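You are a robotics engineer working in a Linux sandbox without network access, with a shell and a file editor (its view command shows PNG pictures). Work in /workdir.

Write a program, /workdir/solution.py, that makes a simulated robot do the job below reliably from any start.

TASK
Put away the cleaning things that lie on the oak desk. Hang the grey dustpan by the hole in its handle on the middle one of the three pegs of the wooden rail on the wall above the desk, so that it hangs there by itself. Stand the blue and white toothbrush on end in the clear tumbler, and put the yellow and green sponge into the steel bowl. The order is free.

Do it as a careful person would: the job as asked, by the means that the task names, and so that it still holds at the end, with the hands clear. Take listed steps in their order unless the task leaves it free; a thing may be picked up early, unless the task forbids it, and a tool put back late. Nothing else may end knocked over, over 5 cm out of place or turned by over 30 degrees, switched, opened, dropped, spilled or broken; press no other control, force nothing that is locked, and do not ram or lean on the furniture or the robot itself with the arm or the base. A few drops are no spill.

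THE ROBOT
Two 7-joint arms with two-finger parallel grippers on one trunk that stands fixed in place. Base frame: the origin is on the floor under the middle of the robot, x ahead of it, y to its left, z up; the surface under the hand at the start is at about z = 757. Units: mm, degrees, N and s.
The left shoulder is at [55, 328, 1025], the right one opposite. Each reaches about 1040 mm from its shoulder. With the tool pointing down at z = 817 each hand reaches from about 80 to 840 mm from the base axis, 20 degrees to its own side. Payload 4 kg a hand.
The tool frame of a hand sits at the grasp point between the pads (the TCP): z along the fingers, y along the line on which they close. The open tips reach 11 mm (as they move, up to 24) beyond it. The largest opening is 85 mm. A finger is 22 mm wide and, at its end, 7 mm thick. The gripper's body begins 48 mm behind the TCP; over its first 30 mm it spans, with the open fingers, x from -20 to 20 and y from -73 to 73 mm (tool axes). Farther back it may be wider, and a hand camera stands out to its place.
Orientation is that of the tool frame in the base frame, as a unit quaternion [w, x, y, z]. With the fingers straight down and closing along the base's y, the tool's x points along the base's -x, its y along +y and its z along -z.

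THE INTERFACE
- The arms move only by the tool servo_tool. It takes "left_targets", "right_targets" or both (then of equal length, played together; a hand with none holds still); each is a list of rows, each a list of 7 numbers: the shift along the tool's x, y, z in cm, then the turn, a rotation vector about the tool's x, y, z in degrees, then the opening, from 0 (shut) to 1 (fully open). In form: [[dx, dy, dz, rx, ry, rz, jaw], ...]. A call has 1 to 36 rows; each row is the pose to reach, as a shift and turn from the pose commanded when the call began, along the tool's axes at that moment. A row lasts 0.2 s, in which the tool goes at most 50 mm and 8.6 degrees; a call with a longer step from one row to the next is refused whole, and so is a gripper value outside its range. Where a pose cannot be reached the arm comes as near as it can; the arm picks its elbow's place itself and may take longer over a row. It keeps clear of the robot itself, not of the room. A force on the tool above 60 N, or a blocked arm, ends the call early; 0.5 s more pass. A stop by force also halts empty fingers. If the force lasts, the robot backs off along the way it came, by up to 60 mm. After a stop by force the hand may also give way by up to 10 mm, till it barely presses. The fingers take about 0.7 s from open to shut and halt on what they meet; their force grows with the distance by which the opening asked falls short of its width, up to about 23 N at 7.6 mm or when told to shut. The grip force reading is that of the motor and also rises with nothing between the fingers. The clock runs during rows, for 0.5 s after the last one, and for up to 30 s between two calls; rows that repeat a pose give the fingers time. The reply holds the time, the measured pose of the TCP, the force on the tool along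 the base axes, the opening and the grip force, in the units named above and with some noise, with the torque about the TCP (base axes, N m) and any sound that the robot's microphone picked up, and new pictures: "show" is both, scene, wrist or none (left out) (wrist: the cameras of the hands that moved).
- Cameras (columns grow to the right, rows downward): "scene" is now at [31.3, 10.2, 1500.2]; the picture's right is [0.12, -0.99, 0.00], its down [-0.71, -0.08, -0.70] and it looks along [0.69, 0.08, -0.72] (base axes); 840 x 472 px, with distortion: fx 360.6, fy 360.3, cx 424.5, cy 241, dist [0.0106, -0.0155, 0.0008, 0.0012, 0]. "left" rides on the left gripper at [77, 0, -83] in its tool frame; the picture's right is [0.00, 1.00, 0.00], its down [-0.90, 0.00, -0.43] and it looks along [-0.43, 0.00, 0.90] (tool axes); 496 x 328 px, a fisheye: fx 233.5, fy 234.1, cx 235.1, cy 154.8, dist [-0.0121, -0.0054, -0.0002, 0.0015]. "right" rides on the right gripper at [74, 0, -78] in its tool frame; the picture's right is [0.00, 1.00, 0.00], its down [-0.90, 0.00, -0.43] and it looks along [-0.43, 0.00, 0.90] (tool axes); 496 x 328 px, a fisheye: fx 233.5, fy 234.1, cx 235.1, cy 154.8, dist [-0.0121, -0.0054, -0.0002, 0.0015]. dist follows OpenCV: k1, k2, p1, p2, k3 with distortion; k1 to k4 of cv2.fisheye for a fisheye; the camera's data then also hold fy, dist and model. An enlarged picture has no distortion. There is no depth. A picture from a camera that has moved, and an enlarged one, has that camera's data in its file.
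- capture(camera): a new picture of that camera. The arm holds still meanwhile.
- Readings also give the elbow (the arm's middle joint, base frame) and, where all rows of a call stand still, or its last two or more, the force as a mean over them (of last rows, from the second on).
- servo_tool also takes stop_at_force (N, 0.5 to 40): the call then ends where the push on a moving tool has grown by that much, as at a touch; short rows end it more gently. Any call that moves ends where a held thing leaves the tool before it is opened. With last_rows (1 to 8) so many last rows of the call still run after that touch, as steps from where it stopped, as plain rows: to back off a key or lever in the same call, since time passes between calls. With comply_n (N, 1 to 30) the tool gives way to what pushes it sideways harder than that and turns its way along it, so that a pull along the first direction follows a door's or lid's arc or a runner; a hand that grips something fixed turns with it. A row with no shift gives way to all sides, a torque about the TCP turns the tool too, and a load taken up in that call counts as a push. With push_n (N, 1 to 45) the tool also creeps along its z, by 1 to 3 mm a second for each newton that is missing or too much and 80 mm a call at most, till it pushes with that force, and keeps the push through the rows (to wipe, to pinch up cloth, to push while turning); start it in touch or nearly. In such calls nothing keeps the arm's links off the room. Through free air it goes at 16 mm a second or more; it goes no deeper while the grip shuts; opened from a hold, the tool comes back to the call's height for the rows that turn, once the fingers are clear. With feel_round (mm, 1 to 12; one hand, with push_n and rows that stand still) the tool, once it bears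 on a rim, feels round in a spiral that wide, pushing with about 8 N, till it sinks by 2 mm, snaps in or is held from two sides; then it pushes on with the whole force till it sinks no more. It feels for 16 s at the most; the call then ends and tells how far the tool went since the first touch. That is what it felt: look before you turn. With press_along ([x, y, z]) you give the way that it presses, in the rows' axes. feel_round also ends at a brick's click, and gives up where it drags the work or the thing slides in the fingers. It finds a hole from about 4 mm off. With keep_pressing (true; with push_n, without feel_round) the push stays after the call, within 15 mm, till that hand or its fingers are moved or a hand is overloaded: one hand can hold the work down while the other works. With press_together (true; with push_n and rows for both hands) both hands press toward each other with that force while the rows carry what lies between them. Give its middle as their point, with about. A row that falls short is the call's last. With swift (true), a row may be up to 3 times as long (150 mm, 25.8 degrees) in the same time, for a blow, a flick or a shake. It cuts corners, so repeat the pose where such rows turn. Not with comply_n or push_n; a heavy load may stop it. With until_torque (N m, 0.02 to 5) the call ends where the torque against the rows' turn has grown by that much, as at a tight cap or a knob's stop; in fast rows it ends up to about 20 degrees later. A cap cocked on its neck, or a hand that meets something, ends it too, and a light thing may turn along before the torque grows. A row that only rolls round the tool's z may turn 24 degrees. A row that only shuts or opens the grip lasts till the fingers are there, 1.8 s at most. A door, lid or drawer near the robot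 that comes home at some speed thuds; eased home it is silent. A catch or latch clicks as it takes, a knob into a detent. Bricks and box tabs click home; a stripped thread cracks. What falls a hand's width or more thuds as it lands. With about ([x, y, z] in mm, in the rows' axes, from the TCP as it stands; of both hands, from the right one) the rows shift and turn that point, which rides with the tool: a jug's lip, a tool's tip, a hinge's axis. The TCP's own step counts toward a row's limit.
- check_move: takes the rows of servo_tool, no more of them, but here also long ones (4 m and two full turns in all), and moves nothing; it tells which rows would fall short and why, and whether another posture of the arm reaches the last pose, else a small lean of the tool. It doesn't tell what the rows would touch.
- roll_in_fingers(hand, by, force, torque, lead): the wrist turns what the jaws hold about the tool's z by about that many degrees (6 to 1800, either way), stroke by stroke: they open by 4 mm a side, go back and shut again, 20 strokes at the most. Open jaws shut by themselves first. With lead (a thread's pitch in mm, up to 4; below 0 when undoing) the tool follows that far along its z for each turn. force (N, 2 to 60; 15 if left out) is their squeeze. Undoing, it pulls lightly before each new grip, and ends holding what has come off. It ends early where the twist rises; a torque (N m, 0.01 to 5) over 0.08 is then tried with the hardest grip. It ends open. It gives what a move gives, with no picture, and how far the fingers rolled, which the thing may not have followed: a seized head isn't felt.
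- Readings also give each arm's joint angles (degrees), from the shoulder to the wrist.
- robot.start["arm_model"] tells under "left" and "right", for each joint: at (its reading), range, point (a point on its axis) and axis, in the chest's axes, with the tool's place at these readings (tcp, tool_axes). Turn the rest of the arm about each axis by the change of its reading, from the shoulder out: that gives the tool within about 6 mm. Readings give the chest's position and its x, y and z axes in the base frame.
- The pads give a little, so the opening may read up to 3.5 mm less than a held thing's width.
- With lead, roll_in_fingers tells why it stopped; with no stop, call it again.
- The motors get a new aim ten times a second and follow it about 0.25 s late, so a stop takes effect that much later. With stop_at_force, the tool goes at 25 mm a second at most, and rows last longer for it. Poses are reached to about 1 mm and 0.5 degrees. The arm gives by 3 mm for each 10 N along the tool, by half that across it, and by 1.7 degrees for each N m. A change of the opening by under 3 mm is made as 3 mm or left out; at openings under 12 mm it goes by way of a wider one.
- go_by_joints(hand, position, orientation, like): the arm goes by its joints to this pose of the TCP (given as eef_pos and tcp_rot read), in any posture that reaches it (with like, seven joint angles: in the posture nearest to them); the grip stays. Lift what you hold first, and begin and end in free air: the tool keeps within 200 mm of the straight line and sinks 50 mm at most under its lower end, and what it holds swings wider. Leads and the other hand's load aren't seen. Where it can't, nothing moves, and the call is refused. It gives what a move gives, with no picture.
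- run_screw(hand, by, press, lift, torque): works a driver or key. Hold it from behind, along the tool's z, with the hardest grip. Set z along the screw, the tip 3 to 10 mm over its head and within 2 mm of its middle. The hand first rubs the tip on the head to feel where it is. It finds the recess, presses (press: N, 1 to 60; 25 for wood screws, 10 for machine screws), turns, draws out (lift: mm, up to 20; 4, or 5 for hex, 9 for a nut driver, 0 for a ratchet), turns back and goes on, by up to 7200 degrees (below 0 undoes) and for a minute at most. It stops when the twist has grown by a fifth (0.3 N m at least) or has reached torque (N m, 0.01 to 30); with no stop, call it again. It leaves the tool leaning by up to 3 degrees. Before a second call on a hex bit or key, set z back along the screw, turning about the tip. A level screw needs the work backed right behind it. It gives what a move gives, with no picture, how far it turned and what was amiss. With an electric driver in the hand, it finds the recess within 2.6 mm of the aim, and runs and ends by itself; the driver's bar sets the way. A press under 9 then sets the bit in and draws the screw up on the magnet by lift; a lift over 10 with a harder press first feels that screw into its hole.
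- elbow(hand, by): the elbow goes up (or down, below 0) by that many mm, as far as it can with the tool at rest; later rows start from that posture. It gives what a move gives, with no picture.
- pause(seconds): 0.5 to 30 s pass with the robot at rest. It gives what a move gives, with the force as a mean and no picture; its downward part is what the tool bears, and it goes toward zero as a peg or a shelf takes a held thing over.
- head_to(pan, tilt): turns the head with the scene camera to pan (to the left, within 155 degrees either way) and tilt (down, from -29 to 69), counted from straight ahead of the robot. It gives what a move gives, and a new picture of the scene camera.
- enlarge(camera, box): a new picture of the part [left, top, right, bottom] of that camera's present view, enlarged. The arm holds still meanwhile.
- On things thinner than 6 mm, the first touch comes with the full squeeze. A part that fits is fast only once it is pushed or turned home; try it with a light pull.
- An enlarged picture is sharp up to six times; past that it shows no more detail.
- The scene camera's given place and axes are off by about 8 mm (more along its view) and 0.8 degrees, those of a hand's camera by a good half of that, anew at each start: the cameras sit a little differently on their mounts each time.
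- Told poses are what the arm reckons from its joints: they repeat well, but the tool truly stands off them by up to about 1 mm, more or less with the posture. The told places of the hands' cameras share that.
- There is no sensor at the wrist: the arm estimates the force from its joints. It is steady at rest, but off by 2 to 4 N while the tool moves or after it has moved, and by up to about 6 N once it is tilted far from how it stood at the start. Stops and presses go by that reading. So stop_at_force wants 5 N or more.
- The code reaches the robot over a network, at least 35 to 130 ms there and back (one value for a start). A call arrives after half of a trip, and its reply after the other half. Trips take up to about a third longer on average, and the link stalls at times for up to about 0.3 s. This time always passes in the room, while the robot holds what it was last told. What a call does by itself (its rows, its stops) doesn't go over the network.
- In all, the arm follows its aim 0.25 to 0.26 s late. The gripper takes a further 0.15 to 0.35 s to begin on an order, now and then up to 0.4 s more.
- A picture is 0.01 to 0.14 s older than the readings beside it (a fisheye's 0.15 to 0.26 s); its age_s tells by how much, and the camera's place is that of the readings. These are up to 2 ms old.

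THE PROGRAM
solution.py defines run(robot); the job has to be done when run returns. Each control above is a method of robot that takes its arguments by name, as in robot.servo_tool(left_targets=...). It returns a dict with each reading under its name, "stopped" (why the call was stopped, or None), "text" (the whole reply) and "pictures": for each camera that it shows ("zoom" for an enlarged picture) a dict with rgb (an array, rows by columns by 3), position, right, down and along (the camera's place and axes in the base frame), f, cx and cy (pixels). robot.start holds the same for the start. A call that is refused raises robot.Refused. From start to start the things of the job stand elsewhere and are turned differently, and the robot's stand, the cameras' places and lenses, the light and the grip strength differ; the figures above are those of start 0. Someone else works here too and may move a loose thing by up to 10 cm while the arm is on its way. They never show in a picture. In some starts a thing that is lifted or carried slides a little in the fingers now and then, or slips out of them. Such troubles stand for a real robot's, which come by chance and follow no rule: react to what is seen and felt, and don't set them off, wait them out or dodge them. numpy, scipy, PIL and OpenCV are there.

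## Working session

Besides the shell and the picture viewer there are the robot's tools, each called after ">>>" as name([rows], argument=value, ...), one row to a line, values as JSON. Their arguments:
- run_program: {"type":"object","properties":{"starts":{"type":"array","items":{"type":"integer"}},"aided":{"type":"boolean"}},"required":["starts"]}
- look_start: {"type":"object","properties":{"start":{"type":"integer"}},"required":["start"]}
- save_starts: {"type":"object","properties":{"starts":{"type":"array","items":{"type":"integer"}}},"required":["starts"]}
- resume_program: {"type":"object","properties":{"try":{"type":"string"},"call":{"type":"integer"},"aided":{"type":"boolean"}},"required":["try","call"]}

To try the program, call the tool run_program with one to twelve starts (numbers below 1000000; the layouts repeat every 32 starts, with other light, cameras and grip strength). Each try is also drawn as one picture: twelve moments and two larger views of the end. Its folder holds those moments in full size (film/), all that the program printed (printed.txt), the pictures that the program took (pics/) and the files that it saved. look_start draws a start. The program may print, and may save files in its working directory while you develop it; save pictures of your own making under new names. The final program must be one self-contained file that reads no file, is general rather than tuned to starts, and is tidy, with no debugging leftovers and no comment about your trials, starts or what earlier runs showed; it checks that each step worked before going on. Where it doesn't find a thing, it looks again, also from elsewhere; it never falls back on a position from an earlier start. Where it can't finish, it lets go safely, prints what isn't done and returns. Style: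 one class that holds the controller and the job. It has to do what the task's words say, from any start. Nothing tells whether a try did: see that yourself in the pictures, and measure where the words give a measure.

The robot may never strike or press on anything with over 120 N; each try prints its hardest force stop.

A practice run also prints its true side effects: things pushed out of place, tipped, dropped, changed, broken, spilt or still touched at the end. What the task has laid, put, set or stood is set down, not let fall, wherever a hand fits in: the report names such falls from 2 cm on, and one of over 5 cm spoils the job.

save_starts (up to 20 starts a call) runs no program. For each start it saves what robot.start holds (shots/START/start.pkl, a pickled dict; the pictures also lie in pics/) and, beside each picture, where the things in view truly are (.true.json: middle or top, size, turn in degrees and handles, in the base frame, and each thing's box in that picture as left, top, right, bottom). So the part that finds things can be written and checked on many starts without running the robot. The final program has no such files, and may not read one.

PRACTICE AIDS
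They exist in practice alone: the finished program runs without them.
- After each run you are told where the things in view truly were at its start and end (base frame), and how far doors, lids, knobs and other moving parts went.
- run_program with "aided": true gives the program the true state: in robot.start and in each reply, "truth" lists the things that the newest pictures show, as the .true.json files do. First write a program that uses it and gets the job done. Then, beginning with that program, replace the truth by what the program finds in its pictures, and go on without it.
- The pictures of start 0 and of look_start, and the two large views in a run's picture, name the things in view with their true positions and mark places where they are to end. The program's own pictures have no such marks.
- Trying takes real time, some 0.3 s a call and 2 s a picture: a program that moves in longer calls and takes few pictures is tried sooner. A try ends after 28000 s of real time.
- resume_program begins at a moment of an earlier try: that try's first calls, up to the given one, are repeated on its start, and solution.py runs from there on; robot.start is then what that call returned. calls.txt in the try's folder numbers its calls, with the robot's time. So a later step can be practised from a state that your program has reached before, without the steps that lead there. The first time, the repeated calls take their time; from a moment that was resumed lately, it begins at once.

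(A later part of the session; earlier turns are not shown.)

>>> run_program(starts=[200,201,202,203,204,205,206,207,208,209,210,211])

```text
start 200: the program ran to its end; ended at 213 s after 99 calls; force stops 0; side effects: none; picture: runs/028_start200/film.png
truly, at the start (base frame, mm): dustpan middle [642.0, 200.0, 789.0], turned 0.0 degrees; middle peg top [932.0, -150.0, 1226.0], turned -90.0 degrees; toothbrush middle [441.0, 184.0, 765.0], turned -91.0 degrees; tumbler middle [508.0, -5.0, 803.0], turned 176.0 degrees; sponge middle [363.0, 166.0, 773.0]; steel mixing bowl middle [350.0, -230.0, 807.0], turned -90.0 degrees; surface spray bottle trigger middle [437.0, -401.0, 982.0], turned to -0.0 degrees (shut 0.0, open 20.0); soap dispenser pump middle [299.0, -425.0, 915.0], slid to -0.0 (shut 0.0, open 13.0); surface spray bottle middle [450.0, -435.0, 892.0], turned -70.0 degrees; soap dispenser middle [290.0, -430.0, 825.0], turned -150.0 degrees; tail comb middle [295.0, 430.0, 759.0], turned -82.0 degrees; comb middle [280.0, 180.0, 759.0], turned -96.0 degrees
truly, at the end (base frame, mm): dustpan middle [920.0, -150.0, 1064.0], turned 180.0 degrees; middle peg top [932.0, -150.0, 1226.0], turned -90.0 degrees; toothbrush middle [500.0, -29.0, 847.0], turned -102.0 degrees; tumbler middle [508.0, -5.0, 803.0], turned 176.0 degrees; sponge middle [348.0, -228.0, 778.0]; steel mixing bowl middle [350.0, -230.0, 807.0], turned -90.0 degrees; surface spray bottle trigger middle [437.0, -401.0, 982.0], turned to -0.0 degrees (shut 0.0, open 20.0); soap dispenser pump middle [299.0, -425.0, 915.0], slid to -0.0 (shut 0.0, open 13.0); surface spray bottle middle [450.0, -435.0, 892.0], turned -70.0 degrees; soap dispenser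 middle [290.0, -430.0, 825.0], turned -150.0 degrees; tail comb middle [295.0, 430.0, 759.0], turned -82.0 degrees
truly, parts that move: surface spray bottle trigger turns from 0 (shut) to 20 (open) degrees: -0 at the start, -0 to -0 on the way, -0 at the end; soap dispenser pump slides from 0 (shut) to 13 (open) mm: -0 at the start, -0 to -0 on the way, -0 at the end; hair dryer switch slides from 0 (shut) to 20 (open) mm: -0 at the start, -0 to -0 on the way, -0 at the end
All three things are put away.

start 201: the program ran to its end; ended at 227 s after 99 calls; force stops 0; side effects: none; picture: runs/028_start201/film.png
truly, at the start (base frame, mm): dustpan middle [692.0, 200.0, 789.0], turned 0.0 degrees; middle peg top [982.0, -150.0, 1226.0], turned -90.0 degrees; toothbrush middle [431.0, 307.0, 765.0], turned 64.0 degrees; tumbler middle [586.0, 17.0, 803.0], turned 10.0 degrees; sponge middle [439.0, 144.0, 773.0]; steel mixing bowl middle [400.0, -230.0, 807.0], turned -90.0 degrees; surface spray bottle trigger middle [487.0, -401.0, 982.0], turned to -0.0 degrees (shut 0.0, open 20.0); soap dispenser pump middle [349.0, -425.0, 915.0], slid to -0.0 (shut 0.0, open 13.0); surface spray bottle middle [500.0, -435.0, 892.0], turned -70.0 degrees; soap dispenser middle [340.0, -430.0, 825.0], turned -150.0 degrees; tail comb middle [345.0, 430.0, 759.0], turned -82.0 degrees; comb middle [330.0, 180.0, 759.0], turned -96.0 degrees
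truly, at the end (base frame, mm): dustpan middle [971.0, -150.0, 1064.0], turned 179.0 degrees; middle peg top [982.0, -150.0, 1226.0], turned -90.0 degrees; toothbrush middle [588.0, 42.0, 847.0], turned 89.0 degrees; tumbler middle [586.0, 17.0, 803.0], turned 10.0 degrees; sponge middle [398.0, -228.0, 778.0]; steel mixing bowl middle [400.0, -230.0, 807.0], turned -90.0 degrees; surface spray bottle trigger middle [487.0, -401.0, 982.0], turned to -0.0 degrees (shut 0.0, open 20.0); soap dispenser pump middle [349.0, -425.0, 915.0], slid to -0.0 (shut 0.0, open 13.0); surface spray bottle middle [500.0, -435.0, 892.0], turned -70.0 degrees; soap dispenser middle [340.0, -430.0, 825.0], turned -150.0 degrees; tail comb middle [345.0, 430.0, 759.0], turned -82.0 degrees
truly, parts that move: surface spray bottle trigger turns from 0 (shut) to 20 (open) degrees: -0 at the start, -0 to -0 on the way, -0 at the end; soap dispenser pump slides from 0 (shut) to 13 (open) mm: -0 at the start, -0 to -0 on the way, -0 at the end; hair dryer switch slides from 0 (shut) to 20 (open) mm: -0 at the start, -0 to -0 on the way, -0 at the end
All three things are put away.

start 202: the program ran to its end; ended at 237 s after 102 calls; force stops 0; side effects: none; picture: runs/028_start202/film.png
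truly, at the start (base frame, mm): dustpan middle [692.0, 150.0, 789.0], turned 0.0 degrees; middle peg top [982.0, -200.0, 1226.0], turned -90.0 degrees; toothbrush middle [501.0, 403.0, 765.0], turned 161.0 degrees; tumbler middle [546.0, -28.0, 803.0], turned 88.0 degrees; sponge middle [415.0, 55.0, 773.0]; steel mixing bowl middle [390.0, -284.0, 807.0], turned 2.0 degrees; surface spray bottle trigger middle [487.0, -451.0, 982.0], turned to -0.0 degrees (shut 0.0, open 20.0); soap dispenser pump middle [349.0, -475.0, 915.0], slid to -0.0 (shut 0.0, open 13.0); surface spray bottle middle [500.0, -485.0, 892.0], turned -70.0 degrees; soap dispenser middle [340.0, -480.0, 825.0], turned -150.0 degrees; tail comb middle [345.0, 380.0, 759.0], turned -82.0 degrees; comb middle [330.0, 130.0, 759.0], turned -96.0 degrees; nail brush middle [340.0, -70.0, 774.0], turned -78.0 degrees
truly, at the end (base frame, mm): dustpan middle [969.0, -200.0, 1064.0], turned 180.0 degrees; middle peg top [982.0, -200.0, 1226.0], turned -90.0 degrees; toothbrush middle [539.0, -51.0, 848.0], turned -104.0 degrees; tumbler middle [546.0, -28.0, 803.0], turned 88.0 degrees; sponge middle [388.0, -280.0, 779.0]; steel mixing bowl middle [390.0, -284.0, 807.0], turned 2.0 degrees; surface spray bottle trigger middle [487.0, -451.0, 982.0], turned to -0.0 degrees (shut 0.0, open 20.0); soap dispenser pump middle [349.0, -475.0, 915.0], slid to -0.0 (shut 0.0, open 13.0); surface spray bottle middle [500.0, -485.0, 892.0], turned -70.0 degrees; soap dispenser middle [340.0, -480.0, 825.0], turned -150.0 degrees; tail comb middle [345.0, 380.0, 759.0], turned -82.0 degrees; nail brush middle [340.0, -70.0, 774.0], turned -78.0 degrees
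truly, parts that move: surface spray bottle trigger turns from 0 (shut) to 20 (open) degrees: -0 at the start, -0 to -0 on the way, -0 at the end; soap dispenser pump slides from 0 (shut) to 13 (open) mm: -0 at the start, -0 to -0 on the way, -0 at the end; hair dryer switch slides from 0 (shut) to 20 (open) mm: -0 at the start, -0 to -0 on the way, -0 at the end
All three things are put away.

start 203: the program ran to its end; ended at 352 s after 149 calls; force stops 0; side effects: none; picture: runs/028_start203/film.png
truly, at the start (base frame, mm): dustpan middle [692.0, 200.0, 789.0], turned 0.0 degrees; middle peg top [982.0, -150.0, 1226.0], turned -90.0 degrees; toothbrush middle [495.0, 467.0, 765.0], turned 146.0 degrees; tumbler middle [480.0, -26.0, 803.0], turned 5.0 degrees; sponge middle [420.0, 120.0, 773.0]; steel mixing bowl middle [416.0, -211.0, 807.0], turned -1.0 degrees; surface spray bottle trigger middle [487.0, -401.0, 982.0], turned to -0.0 degrees (shut 0.0, open 20.0); soap dispenser pump middle [349.0, -425.0, 915.0], slid to -0.0 (shut 0.0, open 13.0); surface spray bottle middle [500.0, -435.0, 892.0], turned -70.0 degrees; soap dispenser middle [340.0, -430.0, 825.0], turned -150.0 degrees; tail comb middle [345.0, 430.0, 759.0], turned -82.0 degrees; comb middle [330.0, 180.0, 759.0], turned -96.0 degrees; hair dryer plug middle [800.0, -538.0, 897.0], turned -180.0 degrees
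truly, at the end (base frame, mm): dustpan middle [970.0, -150.0, 1064.0], turned 180.0 degrees; middle peg top [982.0, -150.0, 1226.0], turned -90.0 degrees; toothbrush middle [468.0, -47.0, 847.0], turned -117.0 degrees; tumbler middle [480.0, -26.0, 803.0], turned 5.0 degrees; sponge middle [414.0, -209.0, 778.0]; steel mixing bowl middle [416.0, -211.0, 807.0], turned -1.0 degrees; surface spray bottle trigger middle [487.0, -401.0, 982.0], turned to -0.0 degrees (shut 0.0, open 20.0); soap dispenser pump middle [349.0, -425.0, 915.0], slid to -0.0 (shut 0.0, open 13.0); surface spray bottle middle [500.0, -435.0, 892.0], turned -70.0 degrees; soap dispenser middle [340.0, -430.0, 825.0], turned -150.0 degrees; tail comb middle [345.0, 430.0, 759.0], turned -82.0 degrees
truly, parts that move: surface spray bottle trigger turns from 0 (shut) to 20 (open) degrees: -0 at the start, -0 to -0 on the way, -0 at the end; soap dispenser pump slides from 0 (shut) to 13 (open) mm: -0 at the start, -0 to -0 on the way, -0 at the end; hair dryer switch slides from 0 (shut) to 20 (open) mm: -0 at the start, -0 to -0 on the way, -0 at the end
stand_toothbrush: stopped (left hand): the held thing left the tool; the commanded pose is now the measured one
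stand_toothbrush: stopped in row 6 (left hand): the held thing left the tool; the commanded pose is now the measured one
stand_toothbrush: stopped (left hand): the held thing left the tool; the commanded pose is now the measured one
All three things are put away.

start 204: the program ran to its end; ended at 242 s after 101 calls; force stops 0; side effects: none; picture: runs/028_start204/film.png
truly, at the start (base frame, mm): dustpan middle [692.0, 250.0, 789.0], turned 0.0 degrees; middle peg top [982.0, -100.0, 1226.0], turned -90.0 degrees; toothbrush middle [435.0, 521.0, 765.0], turned 123.0 degrees; tumbler middle [546.0, 47.0, 803.0], turned 32.0 degrees; sponge middle [439.0, 172.0, 773.0]; steel mixing bowl middle [400.0, -180.0, 807.0], turned -90.0 degrees; surface spray bottle trigger middle [487.0, -351.0, 982.0], turned to -0.0 degrees (shut 0.0, open 20.0); soap dispenser pump middle [349.0, -375.0, 915.0], slid to -0.0 (shut 0.0, open 13.0); surface spray bottle middle [500.0, -385.0, 892.0], turned -70.0 degrees; soap dispenser middle [340.0, -380.0, 825.0], turned -150.0 degrees; tail comb middle [345.0, 480.0, 759.0], turned -82.0 degrees; comb middle [330.0, 230.0, 759.0], turned -96.0 degrees
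truly, at the end (base frame, mm): dustpan middle [969.0, -100.0, 1064.0], turned 178.0 degrees; middle peg top [982.0, -100.0, 1226.0], turned -90.0 degrees; toothbrush middle [543.0, 22.0, 847.0], turned -104.0 degrees; tumbler middle [546.0, 47.0, 803.0], turned 32.0 degrees; sponge middle [398.0, -180.0, 778.0]; steel mixing bowl middle [400.0, -180.0, 807.0], turned -90.0 degrees; surface spray bottle trigger middle [487.0, -351.0, 982.0], turned to -0.0 degrees (shut 0.0, open 20.0); soap dispenser pump middle [349.0, -375.0, 915.0], slid to -0.0 (shut 0.0, open 13.0); surface spray bottle middle [500.0, -385.0, 892.0], turned -70.0 degrees; soap dispenser middle [340.0, -380.0, 825.0], turned -150.0 degrees; tail comb middle [345.0, 480.0, 759.0], turned -82.0 degrees; comb middle [330.0, 230.0, 759.0], turned -96.0 degrees
truly, parts that move: surface spray bottle trigger turns from 0 (shut) to 20 (open) degrees: -0 at the start, -0 to -0 on the way, -0 at the end; soap dispenser pump slides from 0 (shut) to 13 (open) mm: -0 at the start, -0 to -0 on the way, -0 at the end; hair dryer switch slides from 0 (shut) to 20 (open) mm: -0 at the start, -0 to -0 on the way, -0 at the end
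All three things are put away.

start 205: the program ran to its end; ended at 211 s after 100 calls; force stops 0; side effects: none; picture: runs/028_start205/film.png
truly, at the start (base frame, mm): dustpan middle [642.0, 200.0, 789.0], turned 0.0 degrees; middle peg top [932.0, -150.0, 1226.0], turned -90.0 degrees; toothbrush middle [434.0, 498.0, 765.0], turned -10.0 degrees; tumbler middle [393.0, -36.0, 803.0], turned 164.0 degrees; sponge middle [394.0, 124.0, 773.0]; steel mixing bowl middle [313.0, -223.0, 807.0], turned -179.0 degrees; surface spray bottle trigger middle [437.0, -401.0, 982.0], turned to -0.0 degrees (shut 0.0, open 20.0); surface spray bottle middle [450.0, -435.0, 892.0], turned -70.0 degrees; soap dispenser pump middle [299.0, -425.0, 915.0], slid to -0.0 (shut 0.0, open 13.0); tail comb middle [295.0, 430.0, 759.0], turned -82.0 degrees; hair dryer plug middle [750.0, -538.0, 897.0], turned -180.0 degrees; soap dispenser middle [290.0, -430.0, 825.0], turned -150.0 degrees; comb middle [280.0, 180.0, 759.0], turned -96.0 degrees
truly, at the end (base frame, mm): dustpan middle [922.0, -150.0, 1064.0], turned -178.0 degrees; middle peg top [932.0, -150.0, 1226.0], turned -90.0 degrees; toothbrush middle [433.0, -105.0, 847.0], turned -117.0 degrees; tumbler middle [444.0, -82.0, 803.0], turned 168.0 degrees; sponge middle [313.0, -223.0, 777.0]; steel mixing bowl middle [313.0, -223.0, 807.0], turned -179.0 degrees; surface spray bottle trigger middle [437.0, -401.0, 982.0], turned to -0.0 degrees (shut 0.0, open 20.0); soap dispenser pump middle [299.0, -425.0, 915.0], slid to -0.0 (shut 0.0, open 13.0); surface spray bottle middle [450.0, -435.0, 892.0], turned -70.0 degrees; soap dispenser middle [290.0, -430.0, 825.0], turned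 -150.0 degrees; tail comb middle [295.0, 430.0, 759.0], turned -82.0 degrees
truly, parts that move: surface spray bottle trigger turns from 0 (shut) to 20 (open) degrees: -0 at the start, -0 to -0 on the way, -0 at the end; soap dispenser pump slides from 0 (shut) to 13 (open) mm: -0 at the start, -0 to -0 on the way, -0 at the end; hair dryer switch slides from 0 (shut) to 20 (open) mm: -0 at the start, -0 to -0 on the way, -0 at the end
All three things are put away.

start 206: the program ran to its end; ended at 207 s after 99 calls; force stops 0; side effects: none; picture: runs/028_start206/film.png
truly, at the start (base frame, mm): dustpan middle [642.0, 200.0, 789.0], turned 0.0 degrees; middle peg top [932.0, -150.0, 1226.0], turned -90.0 degrees; toothbrush middle [377.0, 301.0, 765.0], turned -84.0 degrees; tumbler middle [393.0, -34.0, 803.0], turned -75.0 degrees; sponge middle [395.0, 114.0, 773.0]; steel mixing bowl middle [350.0, -230.0, 807.0], turned -90.0 degrees; surface spray bottle trigger middle [437.0, -401.0, 982.0], turned to -0.0 degrees (shut 0.0, open 20.0); soap dispenser pump middle [299.0, -425.0, 915.0], slid to -0.0 (shut 0.0, open 13.0); surface spray bottle middle [450.0, -435.0, 892.0], turned -70.0 degrees; soap dispenser middle [290.0, -430.0, 825.0], turned -150.0 degrees; tail comb middle [295.0, 430.0, 759.0], turned -82.0 degrees; comb middle [280.0, 180.0, 759.0], turned -96.0 degrees
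truly, at the end (base frame, mm): dustpan middle [924.0, -150.0, 1064.0], turned -180.0 degrees; middle peg top [932.0, -150.0, 1226.0], turned -90.0 degrees; toothbrush middle [378.0, -54.0, 848.0], turned -116.0 degrees; tumbler middle [393.0, -34.0, 803.0], turned -75.0 degrees; sponge middle [348.0, -231.0, 778.0]; steel mixing bowl middle [350.0, -230.0, 807.0], turned -90.0 degrees; surface spray bottle trigger middle [437.0, -401.0, 982.0], turned to -0.0 degrees (shut 0.0, open 20.0); soap dispenser pump middle [299.0, -425.0, 915.0], slid to -0.0 (shut 0.0, open 13.0); surface spray bottle middle [450.0, -435.0, 892.0], turned -70.0 degrees; soap dispenser middle [290.0, -430.0, 825.0], turned -150.0 degrees; tail comb middle [295.0, 430.0, 759.0], turned -82.0 degrees
truly, parts that move: surface spray bottle trigger turns from 0 (shut) to 20 (open) degrees: -0 at the start, -0 to -0 on the way, -0 at the end; soap dispenser pump slides from 0 (shut) to 13 (open) mm: -0 at the start, -0 to -0 on the way, -0 at the end; hair dryer switch slides from 0 (shut) to 20 (open) mm: -0 at the start, -0 to -0 on the way, -0 at the end
All three things are put away.

start 207: the program ran to its end; ended at 337 s after 156 calls; force stops 0; side effects: none; picture: runs/028_start207/film.png
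truly, at the start (base frame, mm): dustpan middle [692.0, 200.0, 789.0], turned 0.0 degrees; middle peg top [982.0, -150.0, 1226.0], turned -90.0 degrees; toothbrush middle [479.0, 404.0, 765.0], turned 36.0 degrees; tumbler middle [511.0, -23.0, 803.0], turned 170.0 degrees; sponge middle [447.0, 109.0, 773.0]; steel mixing bowl middle [400.0, -230.0, 807.0], turned -90.0 degrees; surface spray bottle trigger middle [487.0, -401.0, 982.0], turned to -0.0 degrees (shut 0.0, open 20.0); soap dispenser pump middle [349.0, -425.0, 915.0], slid to -0.0 (shut 0.0, open 13.0); surface spray bottle middle [500.0, -435.0, 892.0], turned -70.0 degrees; soap dispenser middle [340.0, -430.0, 825.0], turned -150.0 degrees; tail comb middle [345.0, 430.0, 759.0], turned -82.0 degrees; comb middle [330.0, 180.0, 759.0], turned -96.0 degrees; hair dryer plug middle [800.0, -538.0, 897.0], turned -180.0 degrees
truly, at the end (base frame, mm): dustpan middle [969.0, -150.0, 1064.0], turned 179.0 degrees; middle peg top [982.0, -150.0, 1226.0], turned -90.0 degrees; toothbrush middle [513.0, 134.0, 765.0], turned -90.0 degrees; tumbler middle [511.0, -23.0, 803.0], turned 170.0 degrees; sponge middle [398.0, -228.0, 778.0]; steel mixing bowl middle [400.0, -230.0, 807.0], turned -90.0 degrees; surface spray bottle trigger middle [487.0, -401.0, 982.0], turned to -0.0 degrees (shut 0.0, open 20.0); soap dispenser pump middle [349.0, -425.0, 915.0], slid to -0.0 (shut 0.0, open 13.0); surface spray bottle middle [500.0, -435.0, 892.0], turned -70.0 degrees; soap dispenser middle [340.0, -430.0, 825.0], turned -150.0 degrees; tail comb middle [345.0, 430.0, 759.0], turned -82.0 degrees
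truly, parts that move: surface spray bottle trigger turns from 0 (shut) to 20 (open) degrees: -0 at the start, -0 to -0 on the way, -0 at the end; soap dispenser pump slides from 0 (shut) to 13 (open) mm: -0 at the start, -0 to -0 on the way, -0 at the end; hair dryer switch slides from 0 (shut) to 20 (open) mm: -0 at the start, -0 to -0 on the way, -0 at the end
stand_toothbrush: stopped (left hand): the held thing left the tool; the commanded pose is now the measured one
stand_toothbrush: stopped in row 7 (left hand): the held thing left the tool; the commanded pose is now the measured one
stand_toothbrush: stopped in row 7 (left hand): the held thing left the tool; the commanded pose is now the measured one
stand_toothbrush: no hand can get at the toothbrush
stand_toothbrush: no hand can get at the toothbrush
stand_toothbrush: no hand can get at the toothbrush
stand_toothbrush: no hand can get at the toothbrush
stand_toothbrush: no hand can get at the toothbrush
stand_toothbrush: no hand can get at the toothbrush
stand_toothbrush: no hand can get at the toothbrush
stand_toothbrush: no hand can get at the toothbrush
stand_toothbrush: no hand can get at the toothbrush
stand_toothbrush: no hand can get at the toothbrush
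stand_toothbrush: no hand can get at the toothbrush
stand_toothbrush: no hand can get at the toothbrush
Not put away: toothbrush.

start 208: the program ran to its end; ended at 236 s after 100 calls; force stops 0; side effects: none; picture: runs/028_start208/film.png
truly, at the start (base frame, mm): dustpan middle [642.0, 200.0, 789.0], turned 0.0 degrees; middle peg top [932.0, -150.0, 1226.0], turned -90.0 degrees; toothbrush middle [433.0, 200.0, 765.0], turned 85.0 degrees; tumbler middle [528.0, 6.0, 803.0], turned -174.0 degrees; sponge middle [370.0, 120.0, 773.0]; steel mixing bowl middle [309.0, -238.0, 807.0], turned 179.0 degrees; surface spray bottle trigger middle [437.0, -401.0, 982.0], turned to -0.0 degrees (shut 0.0, open 20.0); soap dispenser pump middle [299.0, -425.0, 915.0], slid to -0.0 (shut 0.0, open 13.0); surface spray bottle middle [450.0, -435.0, 892.0], turned -70.0 degrees; soap dispenser middle [290.0, -430.0, 825.0], turned -150.0 degrees; tail comb middle [295.0, 430.0, 759.0], turned -82.0 degrees; comb middle [280.0, 180.0, 759.0], turned -96.0 degrees
truly, at the end (base frame, mm): dustpan middle [921.0, -150.0, 1064.0], turned 179.0 degrees; middle peg top [932.0, -150.0, 1226.0], turned -90.0 degrees; toothbrush middle [520.0, 29.0, 847.0], turned 108.0 degrees; tumbler middle [528.0, 6.0, 803.0], turned -174.0 degrees; sponge middle [307.0, -233.0, 779.0]; steel mixing bowl middle [309.0, -238.0, 807.0], turned 179.0 degrees; surface spray bottle trigger middle [437.0, -401.0, 982.0], turned to -0.0 degrees (shut 0.0, open 20.0); soap dispenser pump middle [299.0, -425.0, 915.0], slid to -0.0 (shut 0.0, open 13.0); surface spray bottle middle [450.0, -435.0, 892.0], turned -70.0 degrees; soap dispenser middle [290.0,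 -430.0, 825.0], turned -150.0 degrees; tail comb middle [295.0, 430.0, 759.0], turned -82.0 degrees
truly, parts that move: surface spray bottle trigger turns from 0 (shut) to 20 (open) degrees: -0 at the start, -0 to -0 on the way, -0 at the end; soap dispenser pump slides from 0 (shut) to 13 (open) mm: -0 at the start, -0 to -0 on the way, -0 at the end; hair dryer switch slides from 0 (shut) to 20 (open) mm: -0 at the start, -0 to -0 on the way, -0 at the end
All three things are put away.

start 209: the program ran to its end; ended at 241 s after 101 calls; force stops 0; side effects: none; picture: runs/028_start209/film.png
truly, at the start (base frame, mm): dustpan middle [692.0, 200.0, 789.0], turned 0.0 degrees; middle peg top [982.0, -150.0, 1226.0], turned -90.0 degrees; toothbrush middle [555.0, 471.0, 765.0], turned 64.0 degrees; tumbler middle [573.0, -8.0, 803.0], turned -153.0 degrees; sponge middle [443.0, 59.0, 773.0]; steel mixing bowl middle [420.0, -232.0, 807.0], turned 177.0 degrees; surface spray bottle trigger middle [487.0, -401.0, 982.0], turned to -0.0 degrees (shut 0.0, open 20.0); soap dispenser pump middle [349.0, -425.0, 915.0], slid to -0.0 (shut 0.0, open 13.0); surface spray bottle middle [500.0, -435.0, 892.0], turned -70.0 degrees; soap dispenser middle [340.0, -430.0, 825.0], turned -150.0 degrees; tail comb middle [345.0, 430.0, 759.0], turned -82.0 degrees; comb middle [330.0, 180.0, 759.0], turned -96.0 degrees
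truly, at the end (base frame, mm): dustpan middle [974.0, -150.0, 1064.0], turned -180.0 degrees; middle peg top [982.0, -150.0, 1226.0], turned -90.0 degrees; toothbrush middle [567.0, -32.0, 847.0], turned -97.0 degrees; tumbler middle [573.0, -8.0, 803.0], turned -153.0 degrees; sponge middle [415.0, -233.0, 779.0]; steel mixing bowl middle [420.0, -232.0, 807.0], turned 177.0 degrees; surface spray bottle trigger middle [487.0, -401.0, 982.0], turned to -0.0 degrees (shut 0.0, open 20.0); soap dispenser pump middle [349.0, -425.0, 915.0], slid to -0.0 (shut 0.0, open 13.0); surface spray bottle middle [500.0, -435.0, 892.0], turned -70.0 degrees; soap dispenser middle [340.0, -430.0, 825.0], turned -150.0 degrees; tail comb middle [345.0, 430.0, 759.0], turned -82.0 degrees
truly, parts that move: surface spray bottle trigger turns from 0 (shut) to 20 (open) degrees: -0 at the start, -0 to -0 on the way, -0 at the end; soap dispenser pump slides from 0 (shut) to 13 (open) mm: -0 at the start, -0 to -0 on the way, -0 at the end; hair dryer switch slides from 0 (shut) to 20 (open) mm: -0 at the start, -0 to -0 on the way, -0 at the end
All three things are put away.

start 210: the program ran to its end; ended at 224 s after 100 calls; force stops 0; side effects: none; picture: runs/028_start210/film.png
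truly, at the start (base frame, mm): dustpan middle [642.0, 200.0, 789.0], turned 0.0 degrees; middle peg top [932.0, -150.0, 1226.0], turned -90.0 degrees; toothbrush middle [395.0, 375.0, 765.0], turned -57.0 degrees; tumbler middle [410.0, -42.0, 803.0], turned 19.0 degrees; sponge middle [384.0, 125.0, 773.0]; steel mixing bowl middle [350.0, -230.0, 807.0], turned -90.0 degrees; surface spray bottle trigger middle [437.0, -401.0, 982.0], turned to -0.0 degrees (shut 0.0, open 20.0); surface spray bottle middle [450.0, -435.0, 892.0], turned -70.0 degrees; soap dispenser pump middle [299.0, -425.0, 915.0], slid to -0.0 (shut 0.0, open 13.0); tail comb middle [295.0, 430.0, 759.0], turned -82.0 degrees; hair dryer plug middle [750.0, -538.0, 897.0], turned -180.0 degrees; soap dispenser middle [290.0, -430.0, 825.0], turned -150.0 degrees; comb middle [280.0, 180.0, 759.0], turned -96.0 degrees
truly, at the end (base frame, mm): dustpan middle [919.0, -150.0, 1064.0], turned 178.0 degrees; middle peg top [932.0, -150.0, 1226.0], turned -90.0 degrees; toothbrush middle [399.0, -64.0, 848.0], turned -119.0 degrees; tumbler middle [410.0, -42.0, 803.0], turned 19.0 degrees; sponge middle [350.0, -226.0, 778.0]; steel mixing bowl middle [350.0, -230.0, 807.0], turned -90.0 degrees; surface spray bottle trigger middle [437.0, -401.0, 982.0], turned to -0.0 degrees (shut 0.0, open 20.0); soap dispenser pump middle [299.0, -425.0, 915.0], slid to -0.0 (shut 0.0, open 13.0); surface spray bottle middle [450.0, -435.0, 892.0], turned -70.0 degrees; soap dispenser middle [290.0, -430.0, 825.0], turned -150.0 degrees; tail comb middle [295.0, 430.0, 759.0], turned -82.0 degrees
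truly, parts that move: surface spray bottle trigger turns from 0 (shut) to 20 (open) degrees: -0 at the start, -0 to -0 on the way, -0 at the end; soap dispenser pump slides from 0 (shut) to 13 (open) mm: -0 at the start, -0 to -0 on the way, -0 at the end; hair dryer switch slides from 0 (shut) to 20 (open) mm: -0 at the start, -0 to -0 on the way, -0 at the end
All three things are put away.

start 211: the program ran to its end; ended at 243 s after 105 calls; force stops 0; side effects: none; picture: runs/028_start211/film.png
truly, at the start (base frame, mm): dustpan middle [642.0, 150.0, 789.0], turned 0.0 degrees; middle peg top [932.0, -200.0, 1226.0], turned -90.0 degrees; toothbrush middle [409.0, 339.0, 765.0], turned 100.0 degrees; tumbler middle [553.0, -60.0, 803.0], turned -98.0 degrees; sponge middle [389.0, 73.0, 773.0]; steel mixing bowl middle [379.0, -267.0, 807.0], turned 5.0 degrees; surface spray bottle trigger middle [437.0, -451.0, 982.0], turned to -0.0 degrees (shut 0.0, open 20.0); soap dispenser pump middle [299.0, -475.0, 915.0], slid to -0.0 (shut 0.0, open 13.0); surface spray bottle middle [450.0, -485.0, 892.0], turned -70.0 degrees; soap dispenser middle [290.0, -480.0, 825.0], turned -150.0 degrees; tail comb middle [295.0, 380.0, 759.0], turned -82.0 degrees; comb middle [280.0, 130.0, 759.0], turned -96.0 degrees; nail brush middle [290.0, -70.0, 774.0], turned -78.0 degrees
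truly, at the end (base frame, mm): dustpan middle [923.0, -200.0, 1064.0], turned 179.0 degrees; middle peg top [932.0, -200.0, 1226.0], turned -90.0 degrees; toothbrush middle [547.0, -84.0, 847.0], turned -103.0 degrees; tumbler middle [553.0, -60.0, 803.0], turned -98.0 degrees; sponge middle [376.0, -265.0, 778.0]; steel mixing bowl middle [379.0, -267.0, 807.0], turned 5.0 degrees; surface spray bottle trigger middle [437.0, -451.0, 982.0], turned to -0.0 degrees (shut 0.0, open 20.0); soap dispenser pump middle [299.0, -475.0, 915.0], slid to -0.0 (shut 0.0, open 13.0); surface spray bottle middle [450.0, -485.0, 892.0], turned -70.0 degrees; soap dispenser middle [290.0, -480.0, 825.0], turned -150.0 degrees; tail comb middle [295.0, 380.0, 759.0], turned -82.0 degrees; nail brush middle [290.0, -70.0, 774.0], turned -78.0 degrees
truly, parts that move: surface spray bottle trigger turns from 0 (shut) to 20 (open) degrees: -0 at the start, -0 to -0 on the way, -0 at the end; soap dispenser pump slides from 0 (shut) to 13 (open) mm: -0 at the start, -0 to -0 on the way, -0 at the end; hair dryer switch slides from 0 (shut) to 20 (open) mm: -0 at the start, -0 to -0 on the way, -0 at the end
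hang_dustpan: no hand can get at the dustpan
All three things are put away.
```

View /workdir/runs/028_start207/film.png

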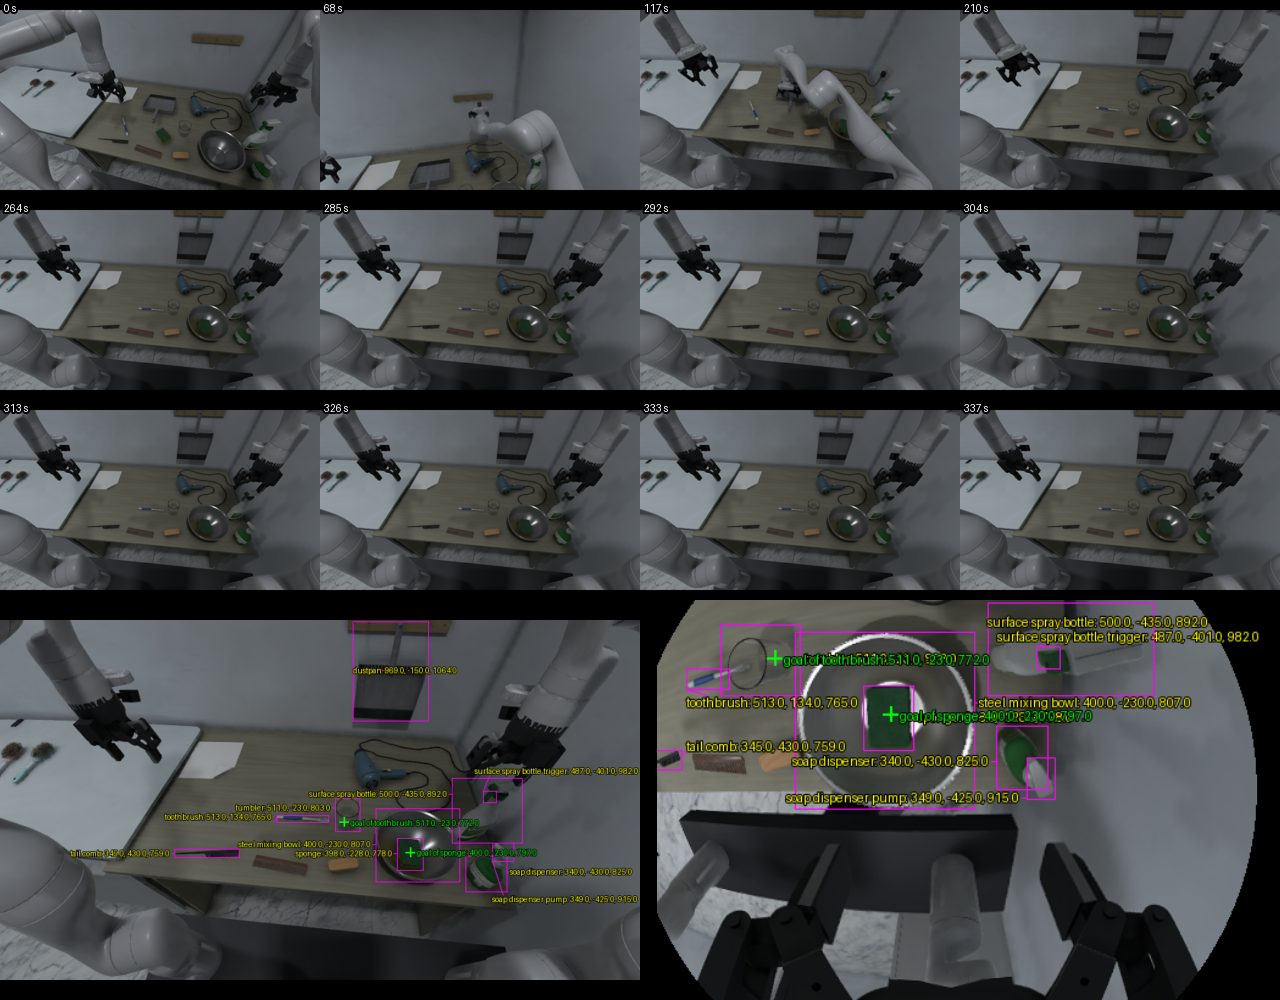

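View /workdir/runs/028_start205/film.png

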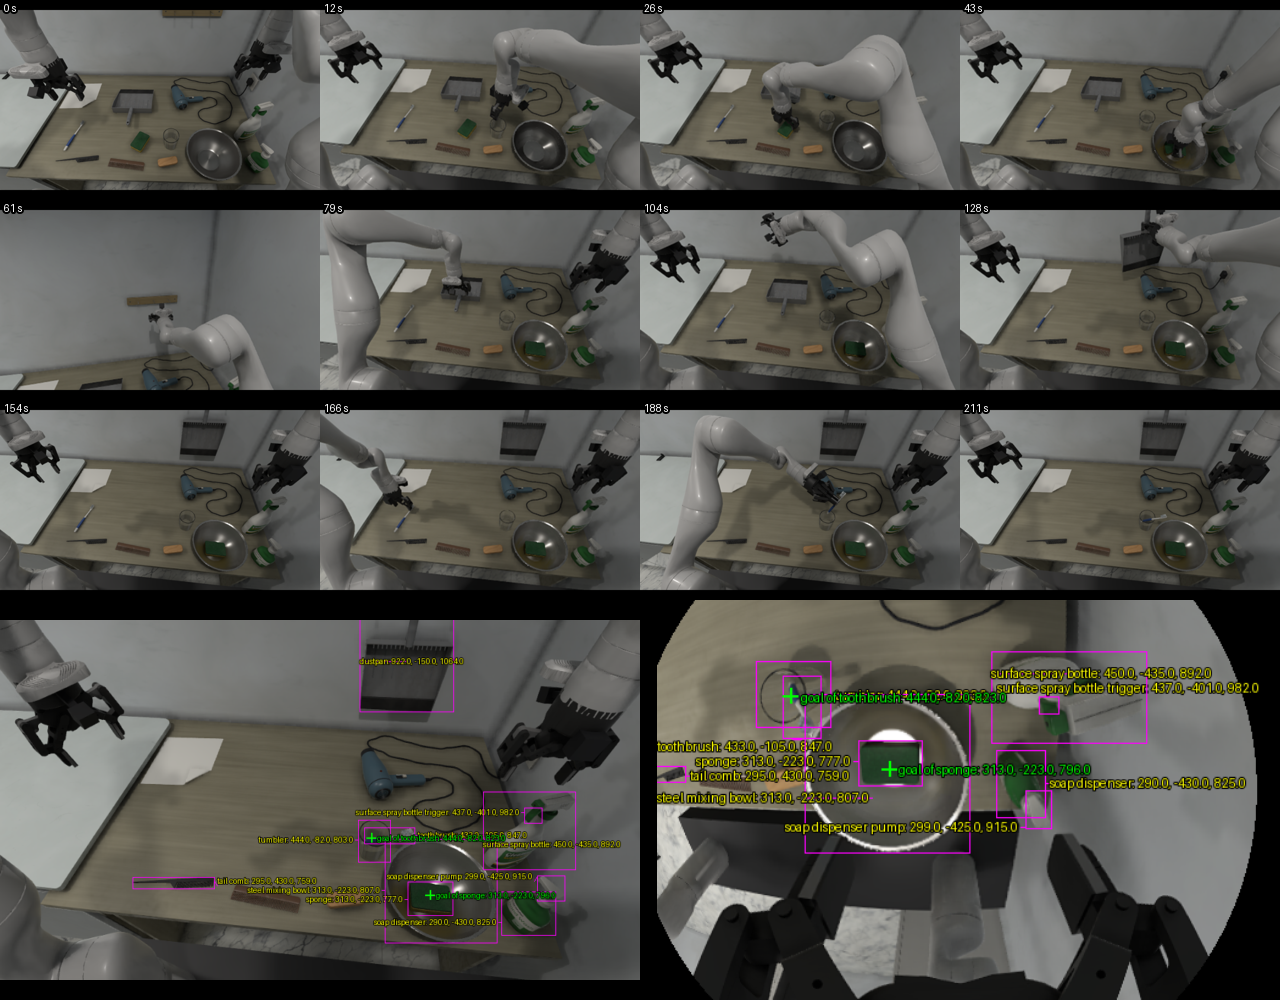

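```bash
cd /workdir && ls runs/028_start207 runs/028_start207/pics | tr '\n' ' '; echo; sed -n 70,145p runs/028_start207/calls.txt | cut -c1-170; cat dev/mont.py
```

```text
runs/028_start207: calls.txt film film.png pics printed.txt solution.py  runs/028_start207/pics: 000_left.json 000_left.png 000_right.json 000_right.png 000_scene.json 000_scene.png 004_scene.json 004_scene.png 007_right.json 007_right.png 010_scene.json 010_scene.png 011_scene.json 011_scene.png 015_right.json 015_right.png 024_right.json 024_right.png 030_right.json 030_right.png 031_scene.json 031_scene.png 033_right.json 033_right.png 037_zoom.json 037_zoom.png 040_zoom.json 040_zoom.png 046_scene.json 046_scene.png 049_left.json 049_left.png 068_right.json 068_right.png 074_zoom.json 074_zoom.png 081_zoom.json 081_zoom.png 083_zoom.json 083_zoom.png 087_zoom.json 087_zoom.png 092_zoom.json 092_zoom.png 096_scene.json 096_scene.png 097_scene.json 097_scene.png 098_scene.json 098_scene.png 102_left.json 102_left.png 118_scene.json 118_scene.png 119_scene.json 119_scene.png 120_scene.json 120_scene.png 122_left.json 122_left.png 132_scene.json 132_scene.png 133_scene.json 133_scene.png 134_scene.json 134_scene.png 136_left.json 136_left.png 146_scene.json 146_scene.png 147_scene.json 147_scene.png 148_scene.json 148_scene.png 149_scene.json 149_scene.png 150_scene.json 150_scene.png 151_scene.json 151_scene.png 152_scene.json 152_scene.png 153_scene.json 153_scene.png 154_scene.json 154_scene.png 155_scene.json 155_scene.png 156_scene.json 156_scene.png 157_scene.json 157_scene.png 158_scene.json 158_scene.png 159_scene.json 159_scene.png 160_scene.json 160_scene.png 161_scene.json 161_scene.png 162_scene.json 162_scene.png 163_scene.json 163_scene.png 164_scene.json 164_scene.png 165_scene.json 165_scene.png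 166_scene.json 166_scene.png 167_scene.json 167_scene.png 168_scene.json 168_scene.png 169_scene.json 169_scene.png 170_scene.json 170_scene.png 171_scene.json 171_scene.png 172_scene.json 172_scene.png 173_scene.json 173_scene.png 174_scene.json 174_scene.png 175_scene.json 175_scene.png 176_scene.json 176_scene.png 177_scene.json 177_scene.png 178_scene.json 178_scene.png 179_scene.json 179_scene.png 180_scene.json 180_scene.png 181_scene.json 181_scene.png 
70 151.9 s servo_tool
71 153.7 s servo_tool
72 156.3 s pause
73 156.3 s enlarge
74 158.3 s go_by_joints
75 163.8 s go_by_joints
76 164.9 s head_to
77 167.7 s head_to
78 168.8 s head_to
79 172.0 s servo_tool
80 181.3 s go_by_joints
81 181.3 s capture
82 184.2 s servo_tool
83 185.5 s servo_tool
84 187.9 s servo_tool
85 189.7 s servo_tool
86 191.7 s servo_tool
87 193.7 s servo_tool
88 195.2 s go_by_joints
89 200.2 s go_by_joints
90 203.7 s go_by_joints
91 206.4 s go_by_joints
92 208.0 s servo_tool
93 209.2 s servo_tool
94 210.3 s head_to
95 213.1 s head_to
96 214.3 s head_to
97 220.6 s go_by_joints
98 220.7 s capture
99 223.9 s servo_tool
100 225.1 s servo_tool
101 227.5 s servo_tool
102 229.3 s servo_tool
103 230.9 s servo_tool
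104 233.3 s servo_tool
105 236.4 s go_by_joints
106 238.2 s servo_tool
107 239.2 s head_to
108 241.6 s head_to
109 242.8 s head_to
110 247.2 s go_by_joints
111 247.3 s capture
112 250.1 s servo_tool
113 251.3 s servo_tool
114 253.7 s servo_tool
115 255.5 s servo_tool
116 256.9 s servo_tool
117 258.8 s servo_tool
118 261.8 s go_by_joints
119 263.4 s servo_tool
120 264.5 s head_to
121 266.9 s head_to
122 268.0 s head_to
123 270.5 s head_to
124 272.9 s head_to
125 274.0 s head_to
126 276.7 s head_to
127 279.0 s head_to
128 280.1 s head_to
129 282.6 s head_to
130 284.9 s head_to
131 286.1 s head_to
132 288.5 s head_to
133 290.8 s head_to
134 291.9 s head_to
135 294.4 s head_to
136 296.8 s head_to
137 297.9 s head_to
138 300.4 s head_to
139 302.9 s head_to
140 304.0 s head_to
141 306.5 s head_to
142 308.9 s head_to
143 310.1 s head_to
144 312.7 s head_to
145 315.7 s head_to
import sys,cv2,numpy as np
def mont(files,cols,out,w=None,gain=1.0):
    ims=[cv2.imread(f) if isinstance(f,str) else f for f in files]
    if w: ims=[cv2.resize(i,(w,int(i.shape[0]*w/i.shape[1])),interpolation=cv2.INTER_AREA if w<i.shape[1] else cv2.INTER_CUBIC) for i in ims]
    H=max(i.shape[0] for i in ims);W=max(i.shape[1] for i in ims)
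    rows=(len(ims)+cols-1)//cols
    M=np.zeros((rows*H,cols*W,3),np.uint8)
    for k,i in enumerate(ims):
        r,c=divmod(k,cols); M[r*H:r*H+i.shape[0],c*W:c*W+i.shape[1]]=np.clip(i.astype(float)*gain,0,255)
    cv2.imwrite(out,M)
if __name__=='__main__':
    mont(sys.argv[4:],int(sys.argv[1]),'/workdir/dev/v.png',int(sys.argv[2]) or None,float(sys.argv[3]))
```

```bash
cd /workdir && for d in runs/0[12]*; do n=$(grep -c "left the tool" $d/printed.txt 2>/dev/null); [ "$n" != 0 ] && [ -n "$n" ] && echo "$d: $(grep 'left the tool' $d/printed.txt | sed -E 's/: the held.*//; s/stopped//; s/\((left|right) hand\)//' | tr '\n' ';')"; done; ls runs | wc -l; cat dev/mock.py
```

```text
runs/012_start6: stand_toothbrush:  in row 7 ;
runs/014_start10: stand_toothbrush:  in row 6 ;letting go with the left hand:  in row 5 ;letting go with the left hand:  in row 3 ;letting go with the left hand:  in row 3 ;stand_toothbrush:  in row 5 ;
runs/014_start13: hang_dustpan:  in row 18 ;stand_toothbrush:  in row 7 ;stand_toothbrush:  ;stand_toothbrush:  in row 5 ;
runs/014_start5: stand_toothbrush:  in row 6 ;letting go with the right hand:  ;
runs/019_start22: stand_toothbrush:  in row 7 ;stand_toothbrush:  ;
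runs/019_start23: stand_toothbrush:  ;
runs/021_start35: stand_toothbrush:  in row 4 ;stand_toothbrush:  in row 4 ;stand_toothbrush:  in row 4 ;stand_toothbrush:  in row 7 ;
runs/021_start39: hang_dustpan:  in row 12 ;
runs/022_start71: hang_dustpan:  in row 28 ;
runs/023_start39: hang_dustpan:  in row 5 ;stand_toothbrush:  ;hang_dustpan:  in row 30 ;
runs/023_start69: stand_toothbrush:  in row 7 ;
runs/023_start71: stand_toothbrush:  in row 7 ;stand_toothbrush:  in row 7 ;stand_toothbrush:  ;
runs/024_start13: stand_toothbrush:  in row 7 ;
runs/024_start5: stand_toothbrush:  in row 6 ;stand_toothbrush:  in row 3 ;stand_toothbrush:  ;
runs/026_start101: stand_toothbrush:  in row 5 ;
runs/026_start102: stand_toothbrush:  ;
runs/027_start8: stand_toothbrush:  in row 7 ;
runs/028_start203: stand_toothbrush:  ;stand_toothbrush:  in row 6 ;stand_toothbrush:  ;
runs/028_start207: stand_toothbrush:  ;stand_toothbrush:  in row 7 ;stand_toothbrush:  in row 7 ;
100
from v1 import *
from a3 import follow
from scipy.spatial.transform import Rotation
X,Y,Z=np.eye(3)
class Refused(Exception): pass
class Bot:
    Refused=Refused
    def __init__(s,k):
        s.start=pickle.load(open(f'/workdir/shots/{k}/start.pkl','rb')); s.q={h:np.array(s.start[h+'_joint angles']) for h in('left','right')}; s.w={'left':85,'right':85}; s.f={'left':0,'right':0}; s.t=0; s.log=[]; s.marg=99
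    def rep(s,stopped=None):
        d={'stopped':stopped,'pictures':{'scene':s.start['pictures']['scene']}}
        for h in s.q:
            p,R=S.Tidier.forward(h,s.q[h])[0]; x,y,z,w=Rotation.from_matrix(R).as_quat()
            d.update({h+'_eef_pos':p,h+'_tcp_rot':[w,x,y,z],h+'_joint angles':s.q[h],h+'_width':s.w[h],h+'_grasp_force':s.f[h],h+'_elbow':S.Tidier.forward(h,s.q[h])[1]})
        return d
    def servo_tool(s,stop_at_force=None,push_n=None,**kw):
        (k,rows),=kw.items(); h=k[:-8]; p,R=S.Tidier.forward(h,s.q[h])[0]; rows=np.array(rows)
        assert len(rows)<=36; d=np.diff(np.vstack([np.zeros(7),rows]),axis=0); assert np.linalg.norm(d[:,:3],axis=1).max()<5 and np.linalg.norm(d[:,3:6],axis=1).max()<8.6
        t=follow(h,s.q[h],[(p+R@r[:3]*10,R@Rotation.from_rotvec(r[3:6],degrees=True).as_matrix()) for r in rows]); s.q[h]=t[-1]
        m=np.minimum(t-s.lim[:,0],s.lim[:,1]-t).min(0); jump=np.abs(np.diff(t,axis=0)).max(initial=0)
        if m.min()<4 or jump>18: s.log.append('!%s j%d m%.0f jump%.0f at %s'%(h[0],m.argmin()+1,m.min(),jump,p.round()))
        o=rows[-1,6]*85; n=s.cur; wd={'sponge':47,'toothbrush':10.7,'dustpan':21.5}.get(n,0)
        s.w[h],s.f[h]=(wd,20) if o<wd else (o,0); s.t+=0.2*len(rows)+.6
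        return s.rep('force' if stop_at_force==8 else None)
    def go_by_joints(s,hand,position,orientation,like):
        if s.cur=='toothbrush' and s.f[hand]: s.log.append('%s'%np.round(position).astype(int))
        s.t+=np.abs(s.q[hand]-like).max()/20+1; s.q[hand]=np.array(like); return s.rep()
    def head_to(s,**k): return s.rep()
    def pause(s,**k): return s.rep()
class J(S.Tidier):
    def setup(s,k,move=None):
        T=json.load(open(f'../shots/{k}/pics/000_scene.true.json')); T=T if isinstance(T,list) else T['things']
        s.T={n:S.Thing(*true(T,n),S.SPONGE_SIZES[0] if n=='sponge' else None) for n in names}; s.robot.lim=s.limits
        v=s.view('scene',s.robot.start['pictures']['scene']); s.head_error=np.r_[s.T['bowl'].xy-S.find_bowl(v,S.DESK_MIDDLE,S.DESK_REACH,3)[1].xy,0]; s.v=s.view('scene',s.robot.start['pictures']['scene'])
        s.tip=np.r_[s.T['dustpan'].xy+[157+290-33,-350],1227]; s.cl=None; s.robot.cur=None
    def glance(s,*a): return s.v
    def spot(s,v,n): s.things[n]=s.T[n]; return True
    def survey(s,*w):
        d=s.done; s.done=set() if s.cl is None else d; r=super().survey(*w); s.done=d; s.cl=s.cl or s.clutter; s.clutter=s.cl; s.robot.cur=w[0] if w else 'dustpan'; return r
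    def locate(s,c,n): return s.things[n]
    def look(s,c): return None
    def zoom(s,*a): return None
    def find_peg(s):
        s.wall=s.tip[0]+68; s.reach(['right'],[S.moved((s.tip,S.PEG_AXES),(-45,0,-90))],flips=[True],swivels=[-15])
        for y in (-24,24): s.glide('right',S.moved((s.tip,S.PEG_AXES),(-75,y,-20)))
        s.glide('right',S.moved((s.tip,S.PEG_AXES),(-75,0,-90))); s.peg_tip=s.tip
    def measure_hole(s,h): return 1,np.array([76,0,0.])
    def drag_dustpan(s):
        a=s.things['dustpan']; t0=time.time(); super().drag_dustpan(); b=s.things['dustpan']; s.robot.log.append('drag %s h%d %.1fs'%((b.xy-a.xy).round(),b.heading,time.time()-t0)); s.T['dustpan']=b
    def grip(s,h,n,*a): s.robot.log.append(n[0]+h[0]); super().grip(h,n,*a)
    def toothbrush_stands(s): return 'standing toothbrush' in s.things and super().toothbrush_stands()
    def poise_toothbrush(s,h,hold):
        g['find_held_toothbrush']=lambda *a:(1,hold._replace(swivel=SW[0],grip=hold.grip+SW[1]))
        r=super().poise_toothbrush(h,hold); s.g=(round(hold.grip),r[0],round(s.sight_gap(h,s.joints(h),S.above_desk(s.things['tumbler'].xy,92)))); return r
import os
SW=[float(x) for x in os.environ.get('SW','0,7').split(',')]
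g=S.Tidier.work.__globals__; g['area_within']=lambda *a:1e5; g['find_hole']=lambda *a:(1,0); g['ROUNDS']=1; g['TRIES']=1
if __name__=='__main__':
  ims=[]
  for k in map(int,sys.argv[1:] or range(32)):
    b=Bot(k); j=J(b); j.setup(k); print(k,end=' '); j.work(); print('   t%.0f'%b.t,getattr(j,'g',None),*b.log,flush=True)
    im=np.full((256,156,3),255,np.uint8); P=((j.cl.data-(S.DESK_MIDDLE-S.DESK_REACH))/5).round().astype(int); im[P[:,1],P[:,0]]=0
    cv2.polylines(im,[((S.placed(S.block((112,328),(-122,122),(0,)),j.T['dustpan'])[[0,1,3,2],:2]-(S.DESK_MIDDLE-S.DESK_REACH))/5).astype(np.int32)],True,(0,0,255)); ims.append(im.transpose(1,0,2)[::-1,::-1])
```

```bash
cd /workdir && ls runs/028_start203/pics | grep left.png | tr '\n' ' '; python3 dev/mont.py 4 400 1.5 runs/028_start207/pics/{102,122,136}_left.png runs/028_start207/pics/150_scene.png $(ls runs/028_start203/pics/*_left.png | sed -n '3,6p')
```

```text
000_left.png 048_left.png 050_left.png 101_left.png 120_left.png 134_left.png 154_left.png 
```

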